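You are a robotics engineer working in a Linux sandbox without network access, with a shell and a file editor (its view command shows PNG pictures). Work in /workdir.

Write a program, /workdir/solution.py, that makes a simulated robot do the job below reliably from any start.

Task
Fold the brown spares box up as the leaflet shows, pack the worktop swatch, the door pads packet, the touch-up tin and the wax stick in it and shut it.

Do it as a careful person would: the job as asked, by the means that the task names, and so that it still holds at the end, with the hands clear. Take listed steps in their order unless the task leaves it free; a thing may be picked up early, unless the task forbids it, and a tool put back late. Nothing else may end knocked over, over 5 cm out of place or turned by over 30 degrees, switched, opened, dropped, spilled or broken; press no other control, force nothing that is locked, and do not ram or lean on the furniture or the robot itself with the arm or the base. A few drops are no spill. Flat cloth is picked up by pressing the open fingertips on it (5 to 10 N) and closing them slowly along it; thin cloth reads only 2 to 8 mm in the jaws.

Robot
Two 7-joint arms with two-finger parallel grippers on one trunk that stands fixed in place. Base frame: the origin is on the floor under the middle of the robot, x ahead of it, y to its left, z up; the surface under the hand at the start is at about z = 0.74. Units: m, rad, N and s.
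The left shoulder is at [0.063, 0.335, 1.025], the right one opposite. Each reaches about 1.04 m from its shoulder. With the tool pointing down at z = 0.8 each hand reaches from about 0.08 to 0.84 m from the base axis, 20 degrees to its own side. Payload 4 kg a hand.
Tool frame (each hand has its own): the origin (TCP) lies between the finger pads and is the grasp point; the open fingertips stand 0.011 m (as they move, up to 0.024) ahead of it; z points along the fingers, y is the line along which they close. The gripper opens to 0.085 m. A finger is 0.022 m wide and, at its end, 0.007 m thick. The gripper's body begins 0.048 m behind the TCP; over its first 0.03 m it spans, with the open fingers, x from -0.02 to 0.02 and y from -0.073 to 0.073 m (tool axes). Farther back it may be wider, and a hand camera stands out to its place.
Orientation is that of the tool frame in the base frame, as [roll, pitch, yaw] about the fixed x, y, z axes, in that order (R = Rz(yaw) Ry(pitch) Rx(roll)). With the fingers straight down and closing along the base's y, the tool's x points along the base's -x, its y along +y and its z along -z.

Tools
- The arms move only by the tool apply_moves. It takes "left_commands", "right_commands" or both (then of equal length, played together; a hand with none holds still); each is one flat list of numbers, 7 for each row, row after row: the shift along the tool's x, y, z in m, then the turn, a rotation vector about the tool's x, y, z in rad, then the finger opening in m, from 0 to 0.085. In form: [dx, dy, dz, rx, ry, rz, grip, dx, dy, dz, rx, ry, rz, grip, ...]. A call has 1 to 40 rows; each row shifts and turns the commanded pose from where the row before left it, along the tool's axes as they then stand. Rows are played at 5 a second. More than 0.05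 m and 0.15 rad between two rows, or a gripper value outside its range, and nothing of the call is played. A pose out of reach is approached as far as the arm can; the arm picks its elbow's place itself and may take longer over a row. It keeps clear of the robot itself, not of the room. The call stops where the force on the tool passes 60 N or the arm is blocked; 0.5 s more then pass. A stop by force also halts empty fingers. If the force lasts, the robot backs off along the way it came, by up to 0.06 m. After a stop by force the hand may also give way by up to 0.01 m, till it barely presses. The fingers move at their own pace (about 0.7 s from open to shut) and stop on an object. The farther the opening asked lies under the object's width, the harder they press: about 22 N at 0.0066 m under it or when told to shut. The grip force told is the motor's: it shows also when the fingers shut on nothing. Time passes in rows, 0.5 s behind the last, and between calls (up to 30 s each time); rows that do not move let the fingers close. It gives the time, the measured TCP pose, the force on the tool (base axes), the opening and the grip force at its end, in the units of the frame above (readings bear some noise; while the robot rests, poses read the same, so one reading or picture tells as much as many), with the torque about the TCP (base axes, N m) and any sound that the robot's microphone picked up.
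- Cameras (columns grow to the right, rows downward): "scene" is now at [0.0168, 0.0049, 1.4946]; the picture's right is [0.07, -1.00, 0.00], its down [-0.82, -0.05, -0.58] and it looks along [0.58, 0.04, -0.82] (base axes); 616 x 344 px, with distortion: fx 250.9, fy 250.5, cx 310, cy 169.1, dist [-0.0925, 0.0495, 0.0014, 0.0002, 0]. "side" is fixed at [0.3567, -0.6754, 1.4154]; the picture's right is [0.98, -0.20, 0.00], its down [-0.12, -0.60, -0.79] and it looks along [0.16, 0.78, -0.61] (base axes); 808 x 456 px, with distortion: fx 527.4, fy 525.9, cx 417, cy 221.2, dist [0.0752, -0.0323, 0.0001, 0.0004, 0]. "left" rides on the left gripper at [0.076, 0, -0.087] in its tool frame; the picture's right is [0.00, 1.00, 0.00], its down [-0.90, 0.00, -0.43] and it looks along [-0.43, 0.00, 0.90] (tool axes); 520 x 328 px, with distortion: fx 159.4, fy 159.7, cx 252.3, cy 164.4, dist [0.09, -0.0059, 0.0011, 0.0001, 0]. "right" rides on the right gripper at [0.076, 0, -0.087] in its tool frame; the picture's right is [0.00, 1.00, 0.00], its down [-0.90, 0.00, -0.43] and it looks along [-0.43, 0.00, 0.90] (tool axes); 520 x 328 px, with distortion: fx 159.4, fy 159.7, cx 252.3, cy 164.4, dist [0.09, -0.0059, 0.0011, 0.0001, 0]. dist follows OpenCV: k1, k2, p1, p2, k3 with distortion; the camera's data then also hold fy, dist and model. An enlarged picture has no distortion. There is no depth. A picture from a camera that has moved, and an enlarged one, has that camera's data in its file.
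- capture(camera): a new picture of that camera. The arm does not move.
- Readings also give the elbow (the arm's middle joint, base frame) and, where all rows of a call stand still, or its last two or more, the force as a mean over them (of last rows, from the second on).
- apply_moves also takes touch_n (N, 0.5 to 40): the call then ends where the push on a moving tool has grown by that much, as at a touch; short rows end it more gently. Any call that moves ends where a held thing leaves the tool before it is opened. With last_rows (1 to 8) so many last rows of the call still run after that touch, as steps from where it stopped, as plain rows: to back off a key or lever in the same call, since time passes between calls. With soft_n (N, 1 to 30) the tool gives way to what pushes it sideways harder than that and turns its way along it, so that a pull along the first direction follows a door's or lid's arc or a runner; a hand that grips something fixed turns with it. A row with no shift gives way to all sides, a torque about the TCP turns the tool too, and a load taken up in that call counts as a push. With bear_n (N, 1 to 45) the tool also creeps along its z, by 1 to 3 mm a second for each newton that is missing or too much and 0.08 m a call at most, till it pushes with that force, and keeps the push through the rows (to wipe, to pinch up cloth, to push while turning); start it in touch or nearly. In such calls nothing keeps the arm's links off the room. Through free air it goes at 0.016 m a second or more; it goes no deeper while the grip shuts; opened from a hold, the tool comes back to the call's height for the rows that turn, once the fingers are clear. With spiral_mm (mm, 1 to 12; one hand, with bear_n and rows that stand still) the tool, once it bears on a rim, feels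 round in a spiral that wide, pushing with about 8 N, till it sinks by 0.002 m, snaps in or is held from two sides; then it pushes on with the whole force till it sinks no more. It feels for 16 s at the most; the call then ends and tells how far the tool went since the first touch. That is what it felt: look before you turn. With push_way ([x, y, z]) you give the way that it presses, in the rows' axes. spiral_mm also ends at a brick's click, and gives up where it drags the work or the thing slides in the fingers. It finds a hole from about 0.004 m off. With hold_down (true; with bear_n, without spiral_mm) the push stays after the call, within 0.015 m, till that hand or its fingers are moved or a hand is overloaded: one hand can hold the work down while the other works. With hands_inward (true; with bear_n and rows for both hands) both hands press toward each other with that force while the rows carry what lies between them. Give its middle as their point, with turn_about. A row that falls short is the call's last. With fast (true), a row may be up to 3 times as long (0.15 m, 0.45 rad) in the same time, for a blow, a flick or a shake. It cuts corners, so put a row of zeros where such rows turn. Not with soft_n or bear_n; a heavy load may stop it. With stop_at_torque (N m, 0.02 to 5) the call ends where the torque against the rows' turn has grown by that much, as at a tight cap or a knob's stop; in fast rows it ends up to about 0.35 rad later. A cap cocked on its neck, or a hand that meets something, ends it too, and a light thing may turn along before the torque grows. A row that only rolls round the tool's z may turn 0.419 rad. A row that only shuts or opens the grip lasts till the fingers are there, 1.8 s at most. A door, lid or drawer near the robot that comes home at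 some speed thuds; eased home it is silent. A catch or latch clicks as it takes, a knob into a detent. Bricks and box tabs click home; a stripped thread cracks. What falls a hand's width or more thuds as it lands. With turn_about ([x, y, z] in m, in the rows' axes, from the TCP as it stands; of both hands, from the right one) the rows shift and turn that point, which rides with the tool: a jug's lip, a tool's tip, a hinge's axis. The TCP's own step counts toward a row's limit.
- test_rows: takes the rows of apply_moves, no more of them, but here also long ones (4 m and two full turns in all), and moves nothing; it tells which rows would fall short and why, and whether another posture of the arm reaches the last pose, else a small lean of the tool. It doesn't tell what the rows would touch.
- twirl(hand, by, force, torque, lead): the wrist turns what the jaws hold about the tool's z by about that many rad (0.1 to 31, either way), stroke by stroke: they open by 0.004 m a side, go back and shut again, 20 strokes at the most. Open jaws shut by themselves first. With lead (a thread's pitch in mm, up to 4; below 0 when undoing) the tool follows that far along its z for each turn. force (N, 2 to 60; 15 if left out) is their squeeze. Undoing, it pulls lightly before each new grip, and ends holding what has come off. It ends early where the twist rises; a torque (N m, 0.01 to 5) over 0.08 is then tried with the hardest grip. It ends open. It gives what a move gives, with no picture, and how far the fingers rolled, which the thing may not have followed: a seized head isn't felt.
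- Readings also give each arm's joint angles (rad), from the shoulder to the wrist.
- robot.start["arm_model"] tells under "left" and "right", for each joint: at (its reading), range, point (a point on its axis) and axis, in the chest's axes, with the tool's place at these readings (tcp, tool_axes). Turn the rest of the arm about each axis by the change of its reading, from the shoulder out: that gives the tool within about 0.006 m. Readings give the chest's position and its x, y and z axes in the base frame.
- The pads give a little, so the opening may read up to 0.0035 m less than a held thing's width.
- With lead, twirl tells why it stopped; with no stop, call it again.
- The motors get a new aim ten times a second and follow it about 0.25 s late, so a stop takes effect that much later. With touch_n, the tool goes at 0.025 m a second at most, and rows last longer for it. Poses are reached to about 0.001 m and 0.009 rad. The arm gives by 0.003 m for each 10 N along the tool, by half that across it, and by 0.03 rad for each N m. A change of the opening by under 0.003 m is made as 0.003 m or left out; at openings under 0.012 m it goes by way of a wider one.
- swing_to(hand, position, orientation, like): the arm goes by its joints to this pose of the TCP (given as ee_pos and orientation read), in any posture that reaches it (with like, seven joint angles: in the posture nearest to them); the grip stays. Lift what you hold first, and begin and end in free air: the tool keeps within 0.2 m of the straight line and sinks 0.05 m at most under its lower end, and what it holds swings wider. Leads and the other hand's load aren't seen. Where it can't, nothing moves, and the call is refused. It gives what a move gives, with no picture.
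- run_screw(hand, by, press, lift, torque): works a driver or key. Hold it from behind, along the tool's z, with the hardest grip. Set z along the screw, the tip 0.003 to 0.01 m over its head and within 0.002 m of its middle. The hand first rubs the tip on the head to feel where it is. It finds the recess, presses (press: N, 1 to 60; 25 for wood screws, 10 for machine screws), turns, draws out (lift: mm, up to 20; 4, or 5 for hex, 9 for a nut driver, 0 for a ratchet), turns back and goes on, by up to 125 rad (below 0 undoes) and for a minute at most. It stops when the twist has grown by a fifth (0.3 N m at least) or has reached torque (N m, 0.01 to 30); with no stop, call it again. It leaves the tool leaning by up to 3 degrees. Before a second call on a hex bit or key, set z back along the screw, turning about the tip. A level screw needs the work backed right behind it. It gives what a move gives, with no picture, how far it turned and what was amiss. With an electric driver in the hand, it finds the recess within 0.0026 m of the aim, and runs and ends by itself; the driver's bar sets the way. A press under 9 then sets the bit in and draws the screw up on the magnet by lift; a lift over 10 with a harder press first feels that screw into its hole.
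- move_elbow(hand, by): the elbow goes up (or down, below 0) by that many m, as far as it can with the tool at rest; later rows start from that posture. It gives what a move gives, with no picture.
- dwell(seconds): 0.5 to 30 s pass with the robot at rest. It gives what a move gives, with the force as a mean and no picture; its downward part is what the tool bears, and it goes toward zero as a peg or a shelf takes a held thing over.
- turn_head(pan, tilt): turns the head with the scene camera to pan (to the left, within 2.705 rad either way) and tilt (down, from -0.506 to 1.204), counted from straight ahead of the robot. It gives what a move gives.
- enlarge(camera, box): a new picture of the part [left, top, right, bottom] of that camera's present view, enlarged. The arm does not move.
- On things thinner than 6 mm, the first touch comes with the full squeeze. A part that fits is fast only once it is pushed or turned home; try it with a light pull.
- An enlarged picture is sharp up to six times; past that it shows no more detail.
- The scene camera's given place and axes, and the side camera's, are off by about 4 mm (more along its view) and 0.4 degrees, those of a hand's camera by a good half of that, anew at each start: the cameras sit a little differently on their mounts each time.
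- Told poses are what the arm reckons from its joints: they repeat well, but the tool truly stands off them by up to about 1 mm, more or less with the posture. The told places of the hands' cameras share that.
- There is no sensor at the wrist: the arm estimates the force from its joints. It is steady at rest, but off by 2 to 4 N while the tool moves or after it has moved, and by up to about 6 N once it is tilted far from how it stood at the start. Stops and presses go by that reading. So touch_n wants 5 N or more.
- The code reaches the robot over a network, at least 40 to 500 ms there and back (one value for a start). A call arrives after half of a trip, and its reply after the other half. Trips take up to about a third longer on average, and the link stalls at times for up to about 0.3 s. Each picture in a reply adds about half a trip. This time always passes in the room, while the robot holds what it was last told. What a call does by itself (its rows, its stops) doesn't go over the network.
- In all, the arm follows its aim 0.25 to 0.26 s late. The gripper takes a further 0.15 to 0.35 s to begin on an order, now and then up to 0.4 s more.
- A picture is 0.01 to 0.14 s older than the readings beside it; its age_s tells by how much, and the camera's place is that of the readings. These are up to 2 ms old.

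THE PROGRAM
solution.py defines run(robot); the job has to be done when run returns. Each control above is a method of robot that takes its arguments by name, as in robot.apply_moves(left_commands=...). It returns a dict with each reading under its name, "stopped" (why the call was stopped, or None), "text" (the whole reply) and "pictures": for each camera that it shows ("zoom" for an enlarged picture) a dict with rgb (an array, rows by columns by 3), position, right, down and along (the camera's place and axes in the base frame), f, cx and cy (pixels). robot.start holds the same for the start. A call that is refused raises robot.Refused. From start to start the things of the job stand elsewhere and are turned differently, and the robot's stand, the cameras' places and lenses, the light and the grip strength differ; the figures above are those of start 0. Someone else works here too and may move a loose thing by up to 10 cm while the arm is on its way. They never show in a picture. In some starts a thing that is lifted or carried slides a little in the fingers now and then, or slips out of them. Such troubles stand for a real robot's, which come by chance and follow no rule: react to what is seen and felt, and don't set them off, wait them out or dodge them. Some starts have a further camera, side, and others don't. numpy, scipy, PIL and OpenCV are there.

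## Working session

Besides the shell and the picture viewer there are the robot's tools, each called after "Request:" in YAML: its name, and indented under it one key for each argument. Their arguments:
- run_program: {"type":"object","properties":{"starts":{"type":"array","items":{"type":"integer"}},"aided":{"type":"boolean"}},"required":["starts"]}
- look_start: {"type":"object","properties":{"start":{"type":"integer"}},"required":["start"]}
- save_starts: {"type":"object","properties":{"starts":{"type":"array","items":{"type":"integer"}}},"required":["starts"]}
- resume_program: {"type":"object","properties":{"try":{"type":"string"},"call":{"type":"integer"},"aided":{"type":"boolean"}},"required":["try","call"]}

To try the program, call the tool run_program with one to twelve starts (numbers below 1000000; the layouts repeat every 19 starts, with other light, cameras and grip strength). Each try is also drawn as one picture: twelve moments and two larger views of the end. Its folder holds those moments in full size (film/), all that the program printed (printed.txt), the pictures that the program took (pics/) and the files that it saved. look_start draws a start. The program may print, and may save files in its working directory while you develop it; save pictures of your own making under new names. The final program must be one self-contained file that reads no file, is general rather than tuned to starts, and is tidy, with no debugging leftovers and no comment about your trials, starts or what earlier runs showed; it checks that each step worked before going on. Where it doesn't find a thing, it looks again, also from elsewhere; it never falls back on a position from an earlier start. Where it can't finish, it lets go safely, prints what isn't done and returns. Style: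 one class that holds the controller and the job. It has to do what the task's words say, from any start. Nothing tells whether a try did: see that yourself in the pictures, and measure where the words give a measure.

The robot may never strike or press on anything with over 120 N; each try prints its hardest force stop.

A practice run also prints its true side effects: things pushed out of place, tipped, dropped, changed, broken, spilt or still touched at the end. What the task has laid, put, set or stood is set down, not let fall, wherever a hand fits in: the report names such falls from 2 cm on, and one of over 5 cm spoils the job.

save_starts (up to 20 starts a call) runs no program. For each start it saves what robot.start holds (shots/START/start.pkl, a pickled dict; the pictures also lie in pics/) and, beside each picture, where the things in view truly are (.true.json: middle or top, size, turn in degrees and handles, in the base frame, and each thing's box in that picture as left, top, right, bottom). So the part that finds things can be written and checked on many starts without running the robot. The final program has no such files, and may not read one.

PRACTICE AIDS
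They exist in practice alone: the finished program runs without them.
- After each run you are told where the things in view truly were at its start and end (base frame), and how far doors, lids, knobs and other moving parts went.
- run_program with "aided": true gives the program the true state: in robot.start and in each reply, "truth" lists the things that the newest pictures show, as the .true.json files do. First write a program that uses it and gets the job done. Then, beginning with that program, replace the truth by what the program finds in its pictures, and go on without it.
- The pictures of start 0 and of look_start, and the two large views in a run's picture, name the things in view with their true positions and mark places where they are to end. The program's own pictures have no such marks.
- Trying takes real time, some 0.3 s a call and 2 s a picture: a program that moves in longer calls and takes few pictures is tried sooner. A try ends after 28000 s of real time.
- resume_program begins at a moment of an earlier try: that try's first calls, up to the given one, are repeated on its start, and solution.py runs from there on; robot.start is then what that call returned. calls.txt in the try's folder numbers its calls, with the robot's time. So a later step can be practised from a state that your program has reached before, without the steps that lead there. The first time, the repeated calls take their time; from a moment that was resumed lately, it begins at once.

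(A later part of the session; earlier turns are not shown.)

View /workdir/runs/074_start1913/sheet.png

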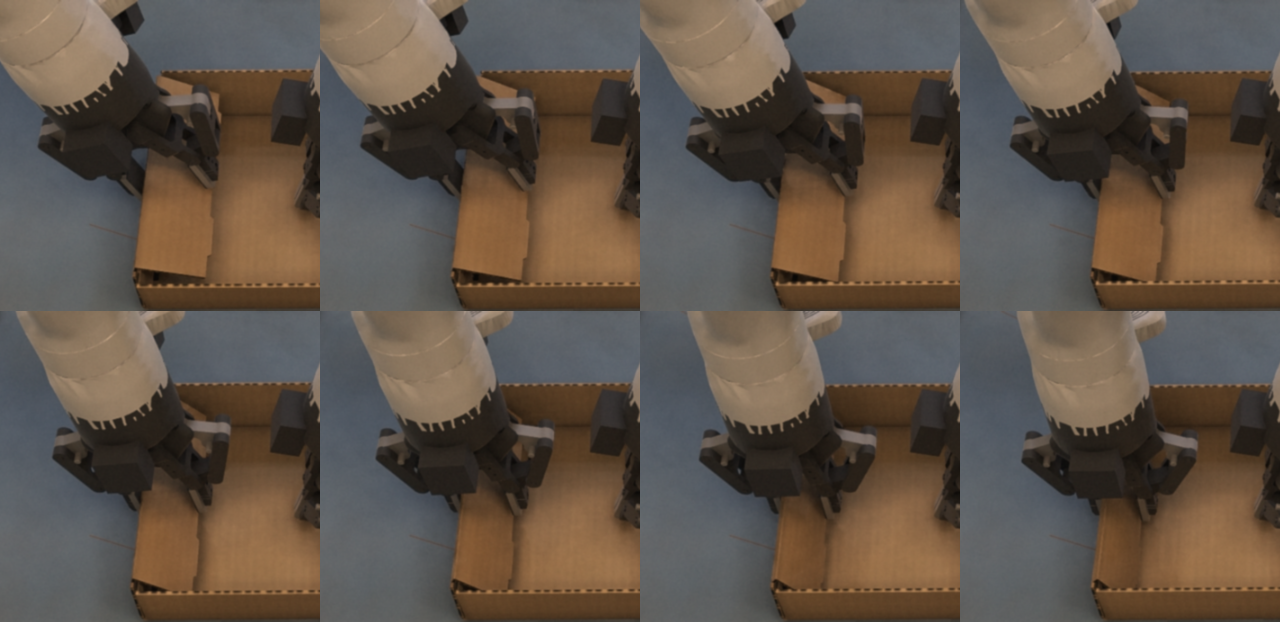

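```bash
cd /workdir; wc -l src/*; ls dev; ls runs | tail -20
```

```text
  388 src/a_head.py
  181 src/b_motion.py
  147 src/c_cam.py
  156 src/d_items.py
  246 src/e_fold.py
  105 src/f_job.py
 1223 total
angles.pkl
e1.py
e10.py
e11.py
e12.py
e13.py
e14.py
e15.py
e16.py
e17.py
e18.py
e2.py
e3.py
e4.py
e5.py
e6.py
e7.py
e8.py
e9.py
fitk.py
full.py
h.py
l.sh
lay.py
lay2.py
ld.py
lib.py
mk.sh
mont.py
p.sh
plan.png
plan.py
rs.sh
rv.py
s.sh
src_072
st.py
st_ok044.py
st_old.py
stat.py
t1.py
t10.py
t2.py
t3.py
t4.py
t5.py
t6.py
t7.py
t8.py
t9.py
util.py
v.png
v387.png
v393.png
v409.png
vv.py
x1.py
x10.py
x2.py
x3.py
x4.py
x5.py
x6.py
x7.py
x8.py
x9.py
064_start1904
065_start1902
066_start1902
067_start1904
068_start1905
068_start1906
068_start1908
068_start1909
068_start1910
068_start1912
069_start1905
070_start1905
071_start1905
072_start1905
072_start1906
072_start1911
072_start1913
072_start1914
073_start1913
074_start1913
```

```bash
cd /workdir; cat src/a_head.py src/b_motion.py 2>/dev/null || (ls src; cat src/a_head* src/b_motion*)
```

```text
"""Folds the spares box, packs the four spares in it and shuts it.

Lengths are in mm, angles in degrees and forces in N. Heights count from the table top.
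The world is mirrored where need be, so that the blank's lid always lies toward +y: the
hand on that side is LID, the other is FRONT. The box frame has its origin under the
middle of the box's floor and its y toward the lid.
"""
import re
from collections import namedtuple
from contextlib import suppress
from functools import partial
from itertools import product

import cv2
import numpy as np
from scipy.ndimage import distance_transform_edt
from scipy.optimize import least_squares
from scipy.spatial.transform import Rotation

LID, FRONT, HEAD = 1, -1, 0
HANDS = (LID, FRONT)
TABLE_HEIGHT = 740.0
SHOULDER = np.array([63.0, 335.0, 285.0])
WRIST_REACH, WRIST_TO_TCP = 705, 310
WORLD = (0.0, 0.0, 0.0)
OVER_EDGE = 110  # from the table's edge to the box's middle: the near side and wing stand over the edge
WORK_ROOM = [(-200, -255, 0), (200, -255, 0), (200, 395, 0), (-200, 395, 0)]
CARRY, OVER_WALL = 32, 66
TRIES = 4
MOST_GIVE = 32
CARD = 3.0
FINGER_HALF = 11
PAD_GIVE = 1.5
SQUEEZE = 3  # how far under an item's width the jaws are sent; more dents the packet
BITE, HOLD = 24, 40
SIDES = {1: "far", -1: "near"}
ENDS = {LID: "back", FRONT: "front"}
CARD_WARMTH, TABLE_WARMTH = 0.55, 0.25
BLUR = 1.5  # hides the print on the labels

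# A waypoint of one hand; what is None stays as it is. turn is (azimuth of the hand's
# camera, lean toward +x, lean toward +y); force is what the tool is to push with there.
Pose = namedtuple("Pose", "tcp turn grip force", defaults=(None, None, None, None))

# A picture without distortion, with its camera's name, place, axes and lens.
View = namedtuple("View", "camera rgb origin axes focus centre")

# A step of the job: meant holds the angles at which it is to leave its creases.
Step = namedtuple("Step", "what act done meant at_station", defaults=((), False))

# What a hand carries: its width in the jaws, and the hand's poses from the grasp on.
Load = namedtuple("Load", "name hand width trail")

# Colours are multiples of the table's. A label is (length, width, shift across). A berth is
# the item's frame in the box; packed in this order, each leaves room for the next one's fingers.
Item = namedtuple("Item", "length width height colour label berth")
TABLE, BROWN, PRINT = (1.0, 1.0, 1.0), (1.2, 0.85, 0.58), (1.85, 1.55, 1.3)
TIN = "touch-up tin"
ITEMS = {"door pads packet": Item(65, 45, 20, (0.8, 1.1, 0.65), (58, 28, 4.5), (28, 35, 90)),
         TIN: Item(50, 50, 26, (0.66, 0.7, 0.8), (35, 17, 0), (-34, 38, -26)),
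         "worktop swatch": Item(70, 45, 20, (2.1, 1.75, 1.45), (0, 0, 0), (-28, -29, 90)),
         "wax stick": Item(75, 20, 18, (1.75, 1.05, 0.65), (44, 20, 0), (38, -29, 0))}


class Setback(Exception):
    """A step did not work as meant."""


def cos(angle):
    return np.cos(np.radians(angle))


def sin(angle):
    return np.sin(np.radians(angle))


def heading(angle):
    return np.array([cos(angle), sin(angle)])


def bearing(vector):
    return np.degrees(np.arctan2(vector[1], vector[0]))


def wrap(angle):
    return (angle + 180) % 360 - 180


def rotation(vector):
    return cv2.Rodrigues(np.radians(np.asarray(vector, float)))[0]


def spin(angle):
    return rotation((0, 0, angle))


def to_world(frame, points):
    return np.asarray(points, float) @ spin(frame[2]).T + (frame[0], frame[1], 0)


def to_frame(frame, points):
    return (np.asarray(points, float) - (frame[0], frame[1], 0)) @ spin(frame[2])


def tool_axes(turn):
    return rotation((-turn[2], turn[1], 0)) @ spin(turn[0]) @ np.diag([1.0, -1.0, -1.0])


def finger_length(grip):
    """How far the fingertips stand ahead of the TCP; the jaws swing on 57 mm links."""
    return 11 + (np.sqrt(57.15 ** 2 - (grip / 2 - 5) ** 2) - 43.1) * 13 / 13.85


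def tip(point, turn, grip=0, force=None, across=0):
    """The waypoint that puts the fingertips, or a point across from their middle, here."""
    offset = tool_axes(turn) @ (0, across, finger_length(grip))
    return Pose(np.asarray(point, float) - offset, turn, grip, force)


def within_reach(hand, tcp):
    out = (tcp - SHOULDER * (1, hand, 1)) * (1, 1, 0)
    return tcp - out * max(0, 1 - 600 / np.linalg.norm(out))


def band(*right_half):
    return [*right_half, *((-x, y) for x, y in right_half[::-1])]


def blank_panels():
    """Each panel's parent and its rim on the flat blank; the rim starts and ends on its crease."""
    panels = {"floor": (None, band((91.6, -86.6), (91.6, 86.6))),
              "front": ("floor", band((91.5, -86.6), (91.5, -141.6))),
              "top": ("front", band((89, -141.6), (89, -148.3))),
              "inner": ("top", band((89, -148.3), (86.1, -201.2), (68, -201.2), (66, -204.2), (34, -204.2),
                                    (32, -201.2))),
              "back": ("floor", band((91.5, 86.6), (91.5, 141.7))),
              "lid": ("back", band((87, 141.7), (87, 304.7))),
              "flap": ("lid", band((82.8, 304.7), (71, 352)))}
    for side, name in SIDES.items():
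        panels[f"{name} side"] = ("floor", np.multiply(
            [(91.6, -84.5), (146.7, -84.5), (146.7, 84.5), (91.6, 84.5)], (side, 1)))
        panels[f"{name} wing"] = ("lid", np.multiply(
            [(87, 147), (97, 150.3), (106, 156.6), (117, 169), (127, 184), (134.5, 201), (134.5, 280), (87, 299)],
            (side, 1)))
        for end, end_name in ENDS.items():
            panels[f"{name} {end_name} ear"] = (f"{name} side", np.multiply(
                [(93.5, 83.3), (93.5, 143), (135, 143), (145, 123), (145, 83.3)], (side, end)))
    return {name: (parent, np.insert(np.array(rim, float), 2, CARD / 2, axis=1))
            for name, (parent, rim) in panels.items()}


PANELS = blank_panels()


def fold_up(folds):
    """Each panel's rim and its normal in the box frame, with the creases at these angles."""
    placed, shape = {None: (np.eye(3), np.zeros(3))}, {}
    for name, (parent, rim) in PANELS.items():
        crease, out = rim[0] - rim[-1], rim[1] - rim[0]
        crease *= np.sign(crease[0] * out[1] - crease[1] * out[0]) / np.linalg.norm(crease)
        bend, (axes, origin) = rotation(crease * folds.get(name, 0)), placed[parent]
        axes, origin = placed[name] = axes @ bend, origin + axes @ (rim[0] - bend @ rim[0])
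        shape[name] = (rim @ axes.T + origin, axes[:, 2])
    return shape


def project(view, points):
    rays = (points - view.origin) @ view.axes.T
    return rays[..., :2] / np.maximum(rays[..., 2:], 1) * view.focus + view.centre


def sample(image, pixels):
    return cv2.remap(image, pixels.astype(np.float32), None, cv2.INTER_LINEAR, borderValue=(np.nan,) * 3)


def warmth(rgb):
    return np.log(rgb[..., 0] / rgb[..., 2])


def table_colour(picture):
    """The mean colour of the bluest part of a picture."""
    bright = picture[picture.max(2) > 50] + 10.0
    return bright[np.argsort(warmth(bright))[len(bright) // 50:len(bright) // 7]].mean(0)


def evidence(rgb):
    """1 on card, -1 on the table and 0 on anything else; colours count from the table's."""
    lit, warm = rgb.mean(-1) > 0.55, warmth(rgb)
    return lit * ((warm > CARD_WARMTH) * 1.0 - (warm < TABLE_WARMTH))


def corrected(view, error):
    """The view with its camera shifted and turned by so much, in the camera's axes."""
    return view._replace(origin=view.origin + error[:3] @ view.axes, axes=rotation(error[3:]) @ view.axes)


def silhouette(polygons, size):
    mask = np.zeros(size[:2], np.uint8)
    for polygon in polygons:
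        cv2.fillPoly(mask, [np.round(np.clip(polygon, -9999, 9999) * 16).astype(np.int32)], 1, shift=4)
    return mask


def rim_marks(rim):
    """Weights of a rim's corners that give points along its cut edges, and each edge's way."""
    points, ways, corners = [], [], np.eye(len(rim))
    for index, length in enumerate(np.linalg.norm(np.diff(rim, axis=0), axis=1)):
        way = corners[index + 1] - corners[index]
        for part in np.linspace(0, 1, int(length / 5) + 2)[1:-1]:
            points.append(corners[index] + way * part)
            ways.append(way / length)
    return np.array(points), np.array(ways)


MARKS = {name: rim_marks(rim) for name, (_, rim) in PANELS.items()}


def rims(frame, folds):
    """For points along all rims: the point, its rim's way, half the card's thickness, the panel's middle."""
    marks = []
    for name, (rim, normal) in fold_up(folds).items():
        points, ways = (weights @ rim for weights in MARKS[name])
        marks.append(np.stack(np.broadcast_arrays(points, ways, normal * CARD / 2, rim.mean(0) - points)))
    marks = np.concatenate(marks, axis=1) @ spin(frame[2]).T
    marks[0] += (frame[0], frame[1], 0)
    return marks


def find_outline(view, frame, folds, reach):
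    """Finds the card's outline within reach of the model's. Gives which rim points were
    found, the outward way at each, and how far along that way the outline lies."""
    points, ways, _, inward = rims(frame, folds)
    pixels = project(view, points)
    out = (project(view, points + ways) - pixels)[:, ::-1] * (1, -1)
    out *= -np.sign((out * (project(view, points + inward) - pixels)).sum(1, keepdims=True))
    out /= np.linalg.norm(out, axis=1, keepdims=True) + 1e-9
    mask = silhouette([project(view, to_world(frame, rim)) for rim, _ in fold_up(folds).values()], view.rgb.shape)
    free = sample(mask.astype(np.float32), pixels[:, None] + out[:, None] * [[2.5], [5], [8]]).sum(1) == 0
    span = int(2 * reach * view.focus / np.linalg.norm(points.mean(0) - view.origin)) + 10
    steps = np.arange(-span, span + 1) / 2
    colours = np.nan_to_num(sample(view.rgb, pixels[:, None] + out[:, None] * steps[:, None]), nan=0.01)
    warm, lit = warmth(colours), colours.mean(2) > 0.5
    drop = (warm[:, 6:-10] - warm[:, 10:-6]) * (1 - 0.5 * (steps[8:-8] / steps[-1]) ** 2)
    drop *= lit[:, :-16] & lit[:, 16:] & (warm[:, :-16] > CARD_WARMTH) & (warm[:, :-16] - warm[:, 16:] > 0.3)
    found = np.flatnonzero(free & (drop.max(1) > 0.06))
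    start = drop[found].argmax(1)
    window = np.take_along_axis(warm[found], start[:, None] + np.arange(17), axis=1)
    share = np.clip((window - window[:, -1:]) / (window[:, :1] - window[:, -1:]), 0, 1)
    return found, out[found], (pixels * out).sum(1)[found] + steps[start] + share.sum(1) / 2 - 0.25


def outline_misses(view, marks, outline):
    """By how many pixels the model's rims miss the outline that was found."""
    found, out, target = outline
    points, thickness = marks[0, found], marks[2, found]
    faces = [(project(view, points + sign * thickness) * out).sum(1) for sign in (1, -1)]
    return np.maximum(*faces) - target


def grid(centre, half_size, step, z):
    """Points of a level plane; rows run along x and columns along y."""
    x, y = (middle + step * np.arange(-(half // step), half // step + 1) for middle, half in zip(centre, half_size))
    return np.stack(np.broadcast_arrays(x[:, None], y[None], z), -1).astype(float)


def plan(views, points):
    """The colours that the views show at these points."""
    colours = np.full(points.shape, np.nan, np.float32)
    for view in views:
        colours = np.where(np.isnan(colours), sample(view.rgb, project(view, points)), colours)
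    return np.nan_to_num(colours, nan=0.3)


def best_match(image, template, method, mask=None):
    """The best score of a template in an image, and the pixel under the template's middle."""
    scores = cv2.matchTemplate(image.astype(np.float32), template.astype(np.float32), method, mask=mask)
    scores[~np.isfinite(scores)] = 0
    corner = np.unravel_index(scores.argmax(), scores.shape)
    return scores[corner], tuple(np.add(corner, np.array(template.shape[:2]) // 2))


def search_box(views, folds, guess, half_size, yaws, step=4):
    """The rough frame of the box, from its silhouette as the head sees it on the table."""
    eye, points = views[0].origin, grid(guess, np.add(half_size, 400), step, 0)
    seen, middle, best = evidence(plan(views, points)), 400 // step, (-np.inf, None)
    for yaw in yaws:
        corners = [to_world((*guess[:2], yaw), rim) for rim, _ in fold_up(folds).values()]
        shadows = [eye + (rim - eye) * eye[2] / (eye[2] - rim[:, 2:]) for rim in corners]
        mask = silhouette([(rim[:, :2] - guess[:2])[:, ::-1] / step + middle for rim in shadows], (2 * middle + 1,) * 2)
        score, pixel = best_match(seen, 2.0 * mask - cv2.dilate(mask, np.ones((9, 9))), cv2.TM_CCORR)
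        if score > best[0]:
            best = score, np.array([*points[pixel][:2], yaw])
    return best[1]


def features(rgb):
    red, green, blue = np.moveaxis(np.log(rgb), -1, 0)
    return np.stack([(red + green + blue) / 3, red - blue, 2 * green - red - blue], -1)


def edginess(rgb):
    """From 0 to 1, how sharply brightness or warmth changes at each pixel."""
    tones = features(rgb)[..., :2]
    slope = np.sqrt((cv2.Sobel(tones, -1, 1, 0) ** 2 + cv2.Sobel(tones, -1, 0, 1) ** 2).sum(-1)) / 8
    return cv2.GaussianBlur(np.minimum(slope / 0.06, 1), (0, 0), 1.5)


def search_folds(views, frame, folds, creases):
    """Turns these creases in turn till the model's rims lie on the views' edges. Gives how well they do."""
    def score(trial):
        points = rims(frame, trial)[0]
        return sum(np.nan_to_num(sample(image, project(view, points)[None]), nan=0.3).mean()
                   for view, image in zip(views, edges))

    edges = [edginess(view.rgb) for view in views]
    for name in [*creases] * min(2, len(creases)):
        angles = [folds.get(name, 0), *range(-30 if "ear" in name else 0, 112, 4)]
        folds = max(({**folds, name: angle} for angle in angles), key=score)
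    return score(folds), folds


def gap_to(name, frame, points):
    """How far these points lie outside the item's outline."""
    item, (x, y, _) = ITEMS[name], np.moveaxis(to_frame(frame, points), -1, 0)
    if name == TIN:
        return np.hypot(x, y) - item.width / 2
    return np.maximum(abs(x) - item.length / 2, abs(y) - item.width / 2)


def likeness(name, yaw, slant, step, ground):
    """How an item looks on a plan at its top's height, where its foot is seen shifted by slant,
    and the mask of it with a little ground round it. The tin's side, half labelled, is left out."""
    item, points = ITEMS[name], grid((0, 0), (60, 60), step, 0)
    colours, mask = np.ones(points.shape) * ground, np.zeros(points.shape[:2], np.float32)
    for depth in np.linspace(1, 0, 8):
        frame = (*depth * slant, yaw)
        outside, (x, y, _) = gap_to(name, frame, points), np.moveaxis(to_frame(frame, points), -1, 0)
        off_label = np.maximum(abs(x) - item.label[0] / 2, abs(y - item.label[2]) - item.label[1] / 2)
        for distance, colour in ((outside, item.colour), (off_label, PRINT)):
            share = np.clip(0.5 - distance / step, 0, 1)[..., None]
            colours += share * (np.multiply(colour, 0.6 if depth else 1) - colours)
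        mask[outside < 7] = 1
    if name == TIN:
        mask[(outside > -1) & (points[..., :2] @ slant > 0)] = 0
    return cv2.GaussianBlur(features(colours), (0, 0), np.hypot(0.7, BLUR / step)), mask


def match_item(name, views, centre, half_size, yaws, step, foot, ground, others):
    """The likeness, from 0 to 1, and the frame of the item's best match round this centre."""
    top, eye = foot + ITEMS[name].height, views[0].origin
    points = grid(centre, np.add(half_size, 60), step, top)
    colours = plan(views, points)
    for other, frame in others.items():
        colours[gap_to(other, frame, points) < 3] = ground
    seen = cv2.GaussianBlur(features(colours), (0, 0), BLUR / step)
    slant = (eye[:2] - centre[:2]) * (top - foot) / (eye[2] - foot)
    best = (-np.inf, None)
    for yaw in yaws:
        template, mask = likeness(name, yaw, slant, step, ground)
        score, pixel = best_match(seen, template, cv2.TM_CCOEFF_NORMED, mask)
        if score > best[0]:
            best = score, np.array([*points[pixel][:2], yaw])
    return best


def find_item(name, views, centre, half_size, others, foot=0, ground=TABLE, least=0.73):
    """The item's frame, or None where nothing round this centre is like it."""
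    ends = np.array([[0], [180]] if ITEMS[name].label[2] else [[0]])
    yaws = (ends + np.arange(0, 180, 15)).ravel()
    _, frame = match_item(name, views, np.asarray(centre), half_size, yaws, 3, foot, ground, others)
    yaws = (ends + frame[2] + np.arange(-10, 11, 2)).ravel()
    score, frame = match_item(name, views, frame, (10, 10), yaws, 0.8, foot, ground, others)
    return frame if score > least else None


def block(frame, half_size, height=0):
    """The corners of an upright block."""
    return to_world(frame, [(x * half_size[0], y * half_size[1], z)
                            for x in (-1, 1) for y in (-1, 1) for z in (0, height)])


def wall_point(front, inner, out):
    """(y, z) on the inner wall's outer face, this far out from its crease. The front wall is
    raised by front; inner is the bend of the two creases above it together."""
    def along(angle):
        return heading(180 - angle)
    top = front + np.clip(inner - 12, inner / 2, 90)
    return (-86.6, 1.5) + 55 * along(front) + 6.7 * along(top) + out * along(front + inner) + 1.5 * along(front + inner - 90)
class BoxPacker:
    def __init__(self, robot):
        self.robot = robot
        self.reply = robot.start
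        self.flip = 1
        self.box = WORLD
        self.clicks = 0
        self.aim = {}
        self.lenses = {}
        self.errors = {}
        self.station = WORLD
        self.folds = {}
        self.items = {}
        self.packed = {}
        self.load = None
        self.latched = False
        self.read_aims()

    # ---------------------------------------------------------------- arms

    def arm(self, hand):
        return "left" if hand * self.flip > 0 else "right"

    def mirror(self):
        return np.diag([1.0, self.flip, 1.0])

    def from_base(self, position):
        return self.mirror() @ position * 1000 - (0, 0, TABLE_HEIGHT)

    def reading(self, hand, name):
        return np.array(self.reply[f"{self.arm(hand)}_{name}"])

    def tcp(self, hand, frame=None):
        return to_frame(frame or self.box, self.from_base(self.reading(hand, "ee_pos")))

    def axes(self, hand):
        told = Rotation.from_euler("xyz", self.reading(hand, "orientation")).as_matrix()
        return self.mirror() @ told @ self.mirror()

    def push(self, hand):
        """The force with which the tool pushes, in the box's axes."""
        return -self.mirror() @ self.reading(hand, "ft_force") @ spin(self.box[2])

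    def opening(self, hand):
        return 1000 * float(self.reading(hand, "width"))

    def joints(self, hand):
        return np.degrees(self.reading(hand, "joint angles"))

    def measured(self, hand):
        """The hand's pose as read; the wrist's joints tell how far round it has turned."""
        axes, tcp = self.axes(hand), self.tcp(hand, WORLD)
        lean = np.degrees(np.arccos(np.clip(-axes[2, 2], -1, 1))) * heading(bearing(-axes[:, 2]))
        azimuth = bearing(rotation((lean[1], -lean[0], 0)) @ axes[:, 0])
        forearm = bearing(tcp - self.from_base(self.reading(hand, "elbow")))
        wound = forearm - hand * (self.joints(hand)[4] + self.joints(hand)[6])
        grip = self.aim[hand].grip if hand in self.aim else min(85, self.opening(hand))
        return Pose(tcp, np.array([wound + wrap(azimuth - wound), *lean]), grip)

    def read_aims(self, hands=HANDS):
        for hand in hands:
            self.aim[hand] = self.measured(hand)

    def sag(self, hand, tcp):
        """The arm's compliance at this place, in mm for each N."""
        out, up = (tcp - SHOULDER * (1, hand, 1)) * (0.001, 0.001, 0), np.array([0, 0, 1.0])
        return np.diag([0.72, 0.72, 1.2 * np.linalg.norm(out)]) + 0.45 * (np.outer(out, up) + np.outer(up, out))

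    def resolve(self, hand, pose, before, frame):
        """A waypoint as a full pose in the world, aimed past its place by what the arm gives."""
        tcp = before.tcp if pose.tcp is None else to_world(frame, pose.tcp)
        if pose.force is not None:
            give = self.sag(hand, tcp) @ spin(frame[2]) @ pose.force
            tcp = tcp + give * MOST_GIVE / max(MOST_GIVE, np.linalg.norm(give))
        turn = before.turn
        if pose.turn is not None:
            turn = np.array([pose.turn[0] + frame[2], *spin(frame[2])[:2, :2] @ pose.turn[1:]])
        return Pose(tcp, turn, before.grip if pose.grip is None else pose.grip)

    def rows(self, start, poses):
        """The robot's rows that lead from start through these poses."""
        rows, tcp, axes = [], start.tcp, tool_axes(start.turn)
        for pose in poses:
            target = tool_axes(pose.turn)
            turn = Rotation.from_matrix(self.mirror() @ axes.T @ target @ self.mirror()).as_rotvec()
            rows += [*self.mirror() @ axes.T @ (pose.tcp - tcp) / 1000, *turn, pose.grip / 1000]
            tcp, axes = pose.tcp, target
        return [float(number) for number in rows]

    def go(self, ways, step=40, frame=None, **options):
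        """Moves the hands together, each through its list of waypoints in the box frame."""
        last = {hand: self.aim[hand] for hand in ways}
        paths = {hand: [] for hand in ways}
        for index in range(max(map(len, ways.values()))):
            goals = {hand: self.resolve(hand, way[index], last[hand], frame or self.box)
                     if index < len(way) else last[hand] for hand, way in ways.items()}
            count = 1
            for hand, goal in goals.items():
                turn = goal.turn - last[hand].turn
                count = max(count, np.linalg.norm(goal.tcp - last[hand].tcp) / step,
                            (abs(turn[0]) + np.linalg.norm(turn[1:])) / 7.5)
            for hand, goal in goals.items():
                tcp, turn = last[hand][:2]
                paths[hand] += [Pose(tcp + (goal.tcp - tcp) * part, turn + (goal.turn - turn) * part, goal.grip)
                                for part in np.linspace(0, 1, int(np.ceil(count)) + 1)[1:]]
            last = goals
        return self.play(paths, step, **options)

    def play(self, paths, step, lenient=False, **options):
        """Plays close-set poses. Tells whether a touch ended them; other stops are setbacks."""
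        while next(iter(paths.values())):
            commands = {f"{self.arm(hand)}_commands": self.rows(self.aim[hand], path[:40])
                        for hand, path in paths.items()}
            stop = self.hear(self.robot.apply_moves(**commands, **options))
            if stop:
                idle = {hand: [self.aim[hand]] for hand in HANDS if hand not in paths}
                self.read_aims()
                if "held thing left" in stop and not self.load:
                    row = int(re.search(r"row (\d+)", self.reply["text"]).group(1))
                    rest = {hand: path[min(max(1, row - 1), len(path) - 1):] for hand, path in paths.items()}
                    return self.go({**rest, **idle}, step, WORLD, lenient=lenient, **options)
                if "touch_n" not in options or "held thing left" in stop:
                    raise Setback(f"the move was stopped: {stop}")
                if idle:
                    self.go(idle, 5, WORLD)
                return True
            if "out of reach" in self.reply["text"]:
                self.read_aims(paths)
                if lenient:
                    return False
                raise Setback("a pose was out of reach")
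            for hand, path in paths.items():
                self.aim[hand] = path[:40][-1]
            paths = {hand: path[40:] for hand, path in paths.items()}
        return False

    def hear(self, reply):
        self.reply = reply
        self.clicks += sum(line.count("click") for line in reply["text"].splitlines() if "heard" in line)
        return reply["stopped"]

    def settle(self, *hands):
        """Takes out what the sum of the rows has drifted; for hands in free air."""
        goals = {hand: [self.aim[hand]] for hand in hands}
        self.read_aims(hands)
        self.go(goals, frame=WORLD)

    def bear_down(self, hand, force, grip, rows=8):
        """Presses straight down with this force while the jaws go to this opening."""
        down = self.mirror() @ self.axes(hand).T @ (0, 0, -1)
        self.hear(self.robot.apply_moves(**{f"{self.arm(hand)}_commands": [0, 0, 0, 0, 0, 0, grip / 1000] * rows},
                                         bear_n=force, push_way=down.tolist()))
        self.aim[hand] = self.measured(hand)._replace(grip=grip)

    def swing(self, hand, tcp, azimuth=0):
        """Brings the raised hand to this place with the elbow up and the wrist unwound."""
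        inward = -hand * bearing(tcp - SHOULDER * (1, hand, 1))
        axes = self.mirror() @ tool_axes((azimuth, 0, 0)) @ self.mirror()
        posture = np.radians([inward, 25, 0, 90, 0, 65, -hand * azimuth - inward])
        try:
            self.hear(self.robot.swing_to(
                hand=self.arm(hand), position=(self.mirror() @ (tcp + (0, 0, TABLE_HEIGHT)) / 1000).tolist(),
                orientation=Rotation.from_matrix(axes).as_euler("xyz").tolist(), like=posture.tolist()))
            self.read_aims([hand])
        except self.robot.Refused:
            self.go({hand: [Pose(tcp, (azimuth, 0, 0))]}, frame=WORLD)

    def rise(self, hands, z):
        """Takes the push off these hands and lifts them straight up, as far as they reach."""
        self.go({hand: [self.measured(hand)] for hand in hands}, 8, WORLD, lenient=True)
        self.go({hand: [Pose(np.maximum(self.aim[hand].tcp, (-np.inf, -np.inf, z)))] for hand in hands}, 25, WORLD,
                lenient=True)

    def stand_back(self, x, y, azimuth=0):
        """Takes each hand up and out to its own side, open."""
        self.rise(HANDS, 150)
        places = {hand: np.array([x, y[0] + hand * y[1], 235.0]) for hand in HANDS}
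        self.go({hand: [Pose(place, (hand * azimuth, 0, 0), 85)] for hand, place in places.items()}, 40, WORLD, lenient=True)
        for hand, place in places.items():
            if self.joints(hand)[5] < 0 or abs(self.aim[hand].turn[0] - hand * azimuth) > 20:
                self.swing(hand, place, hand * azimuth)
```

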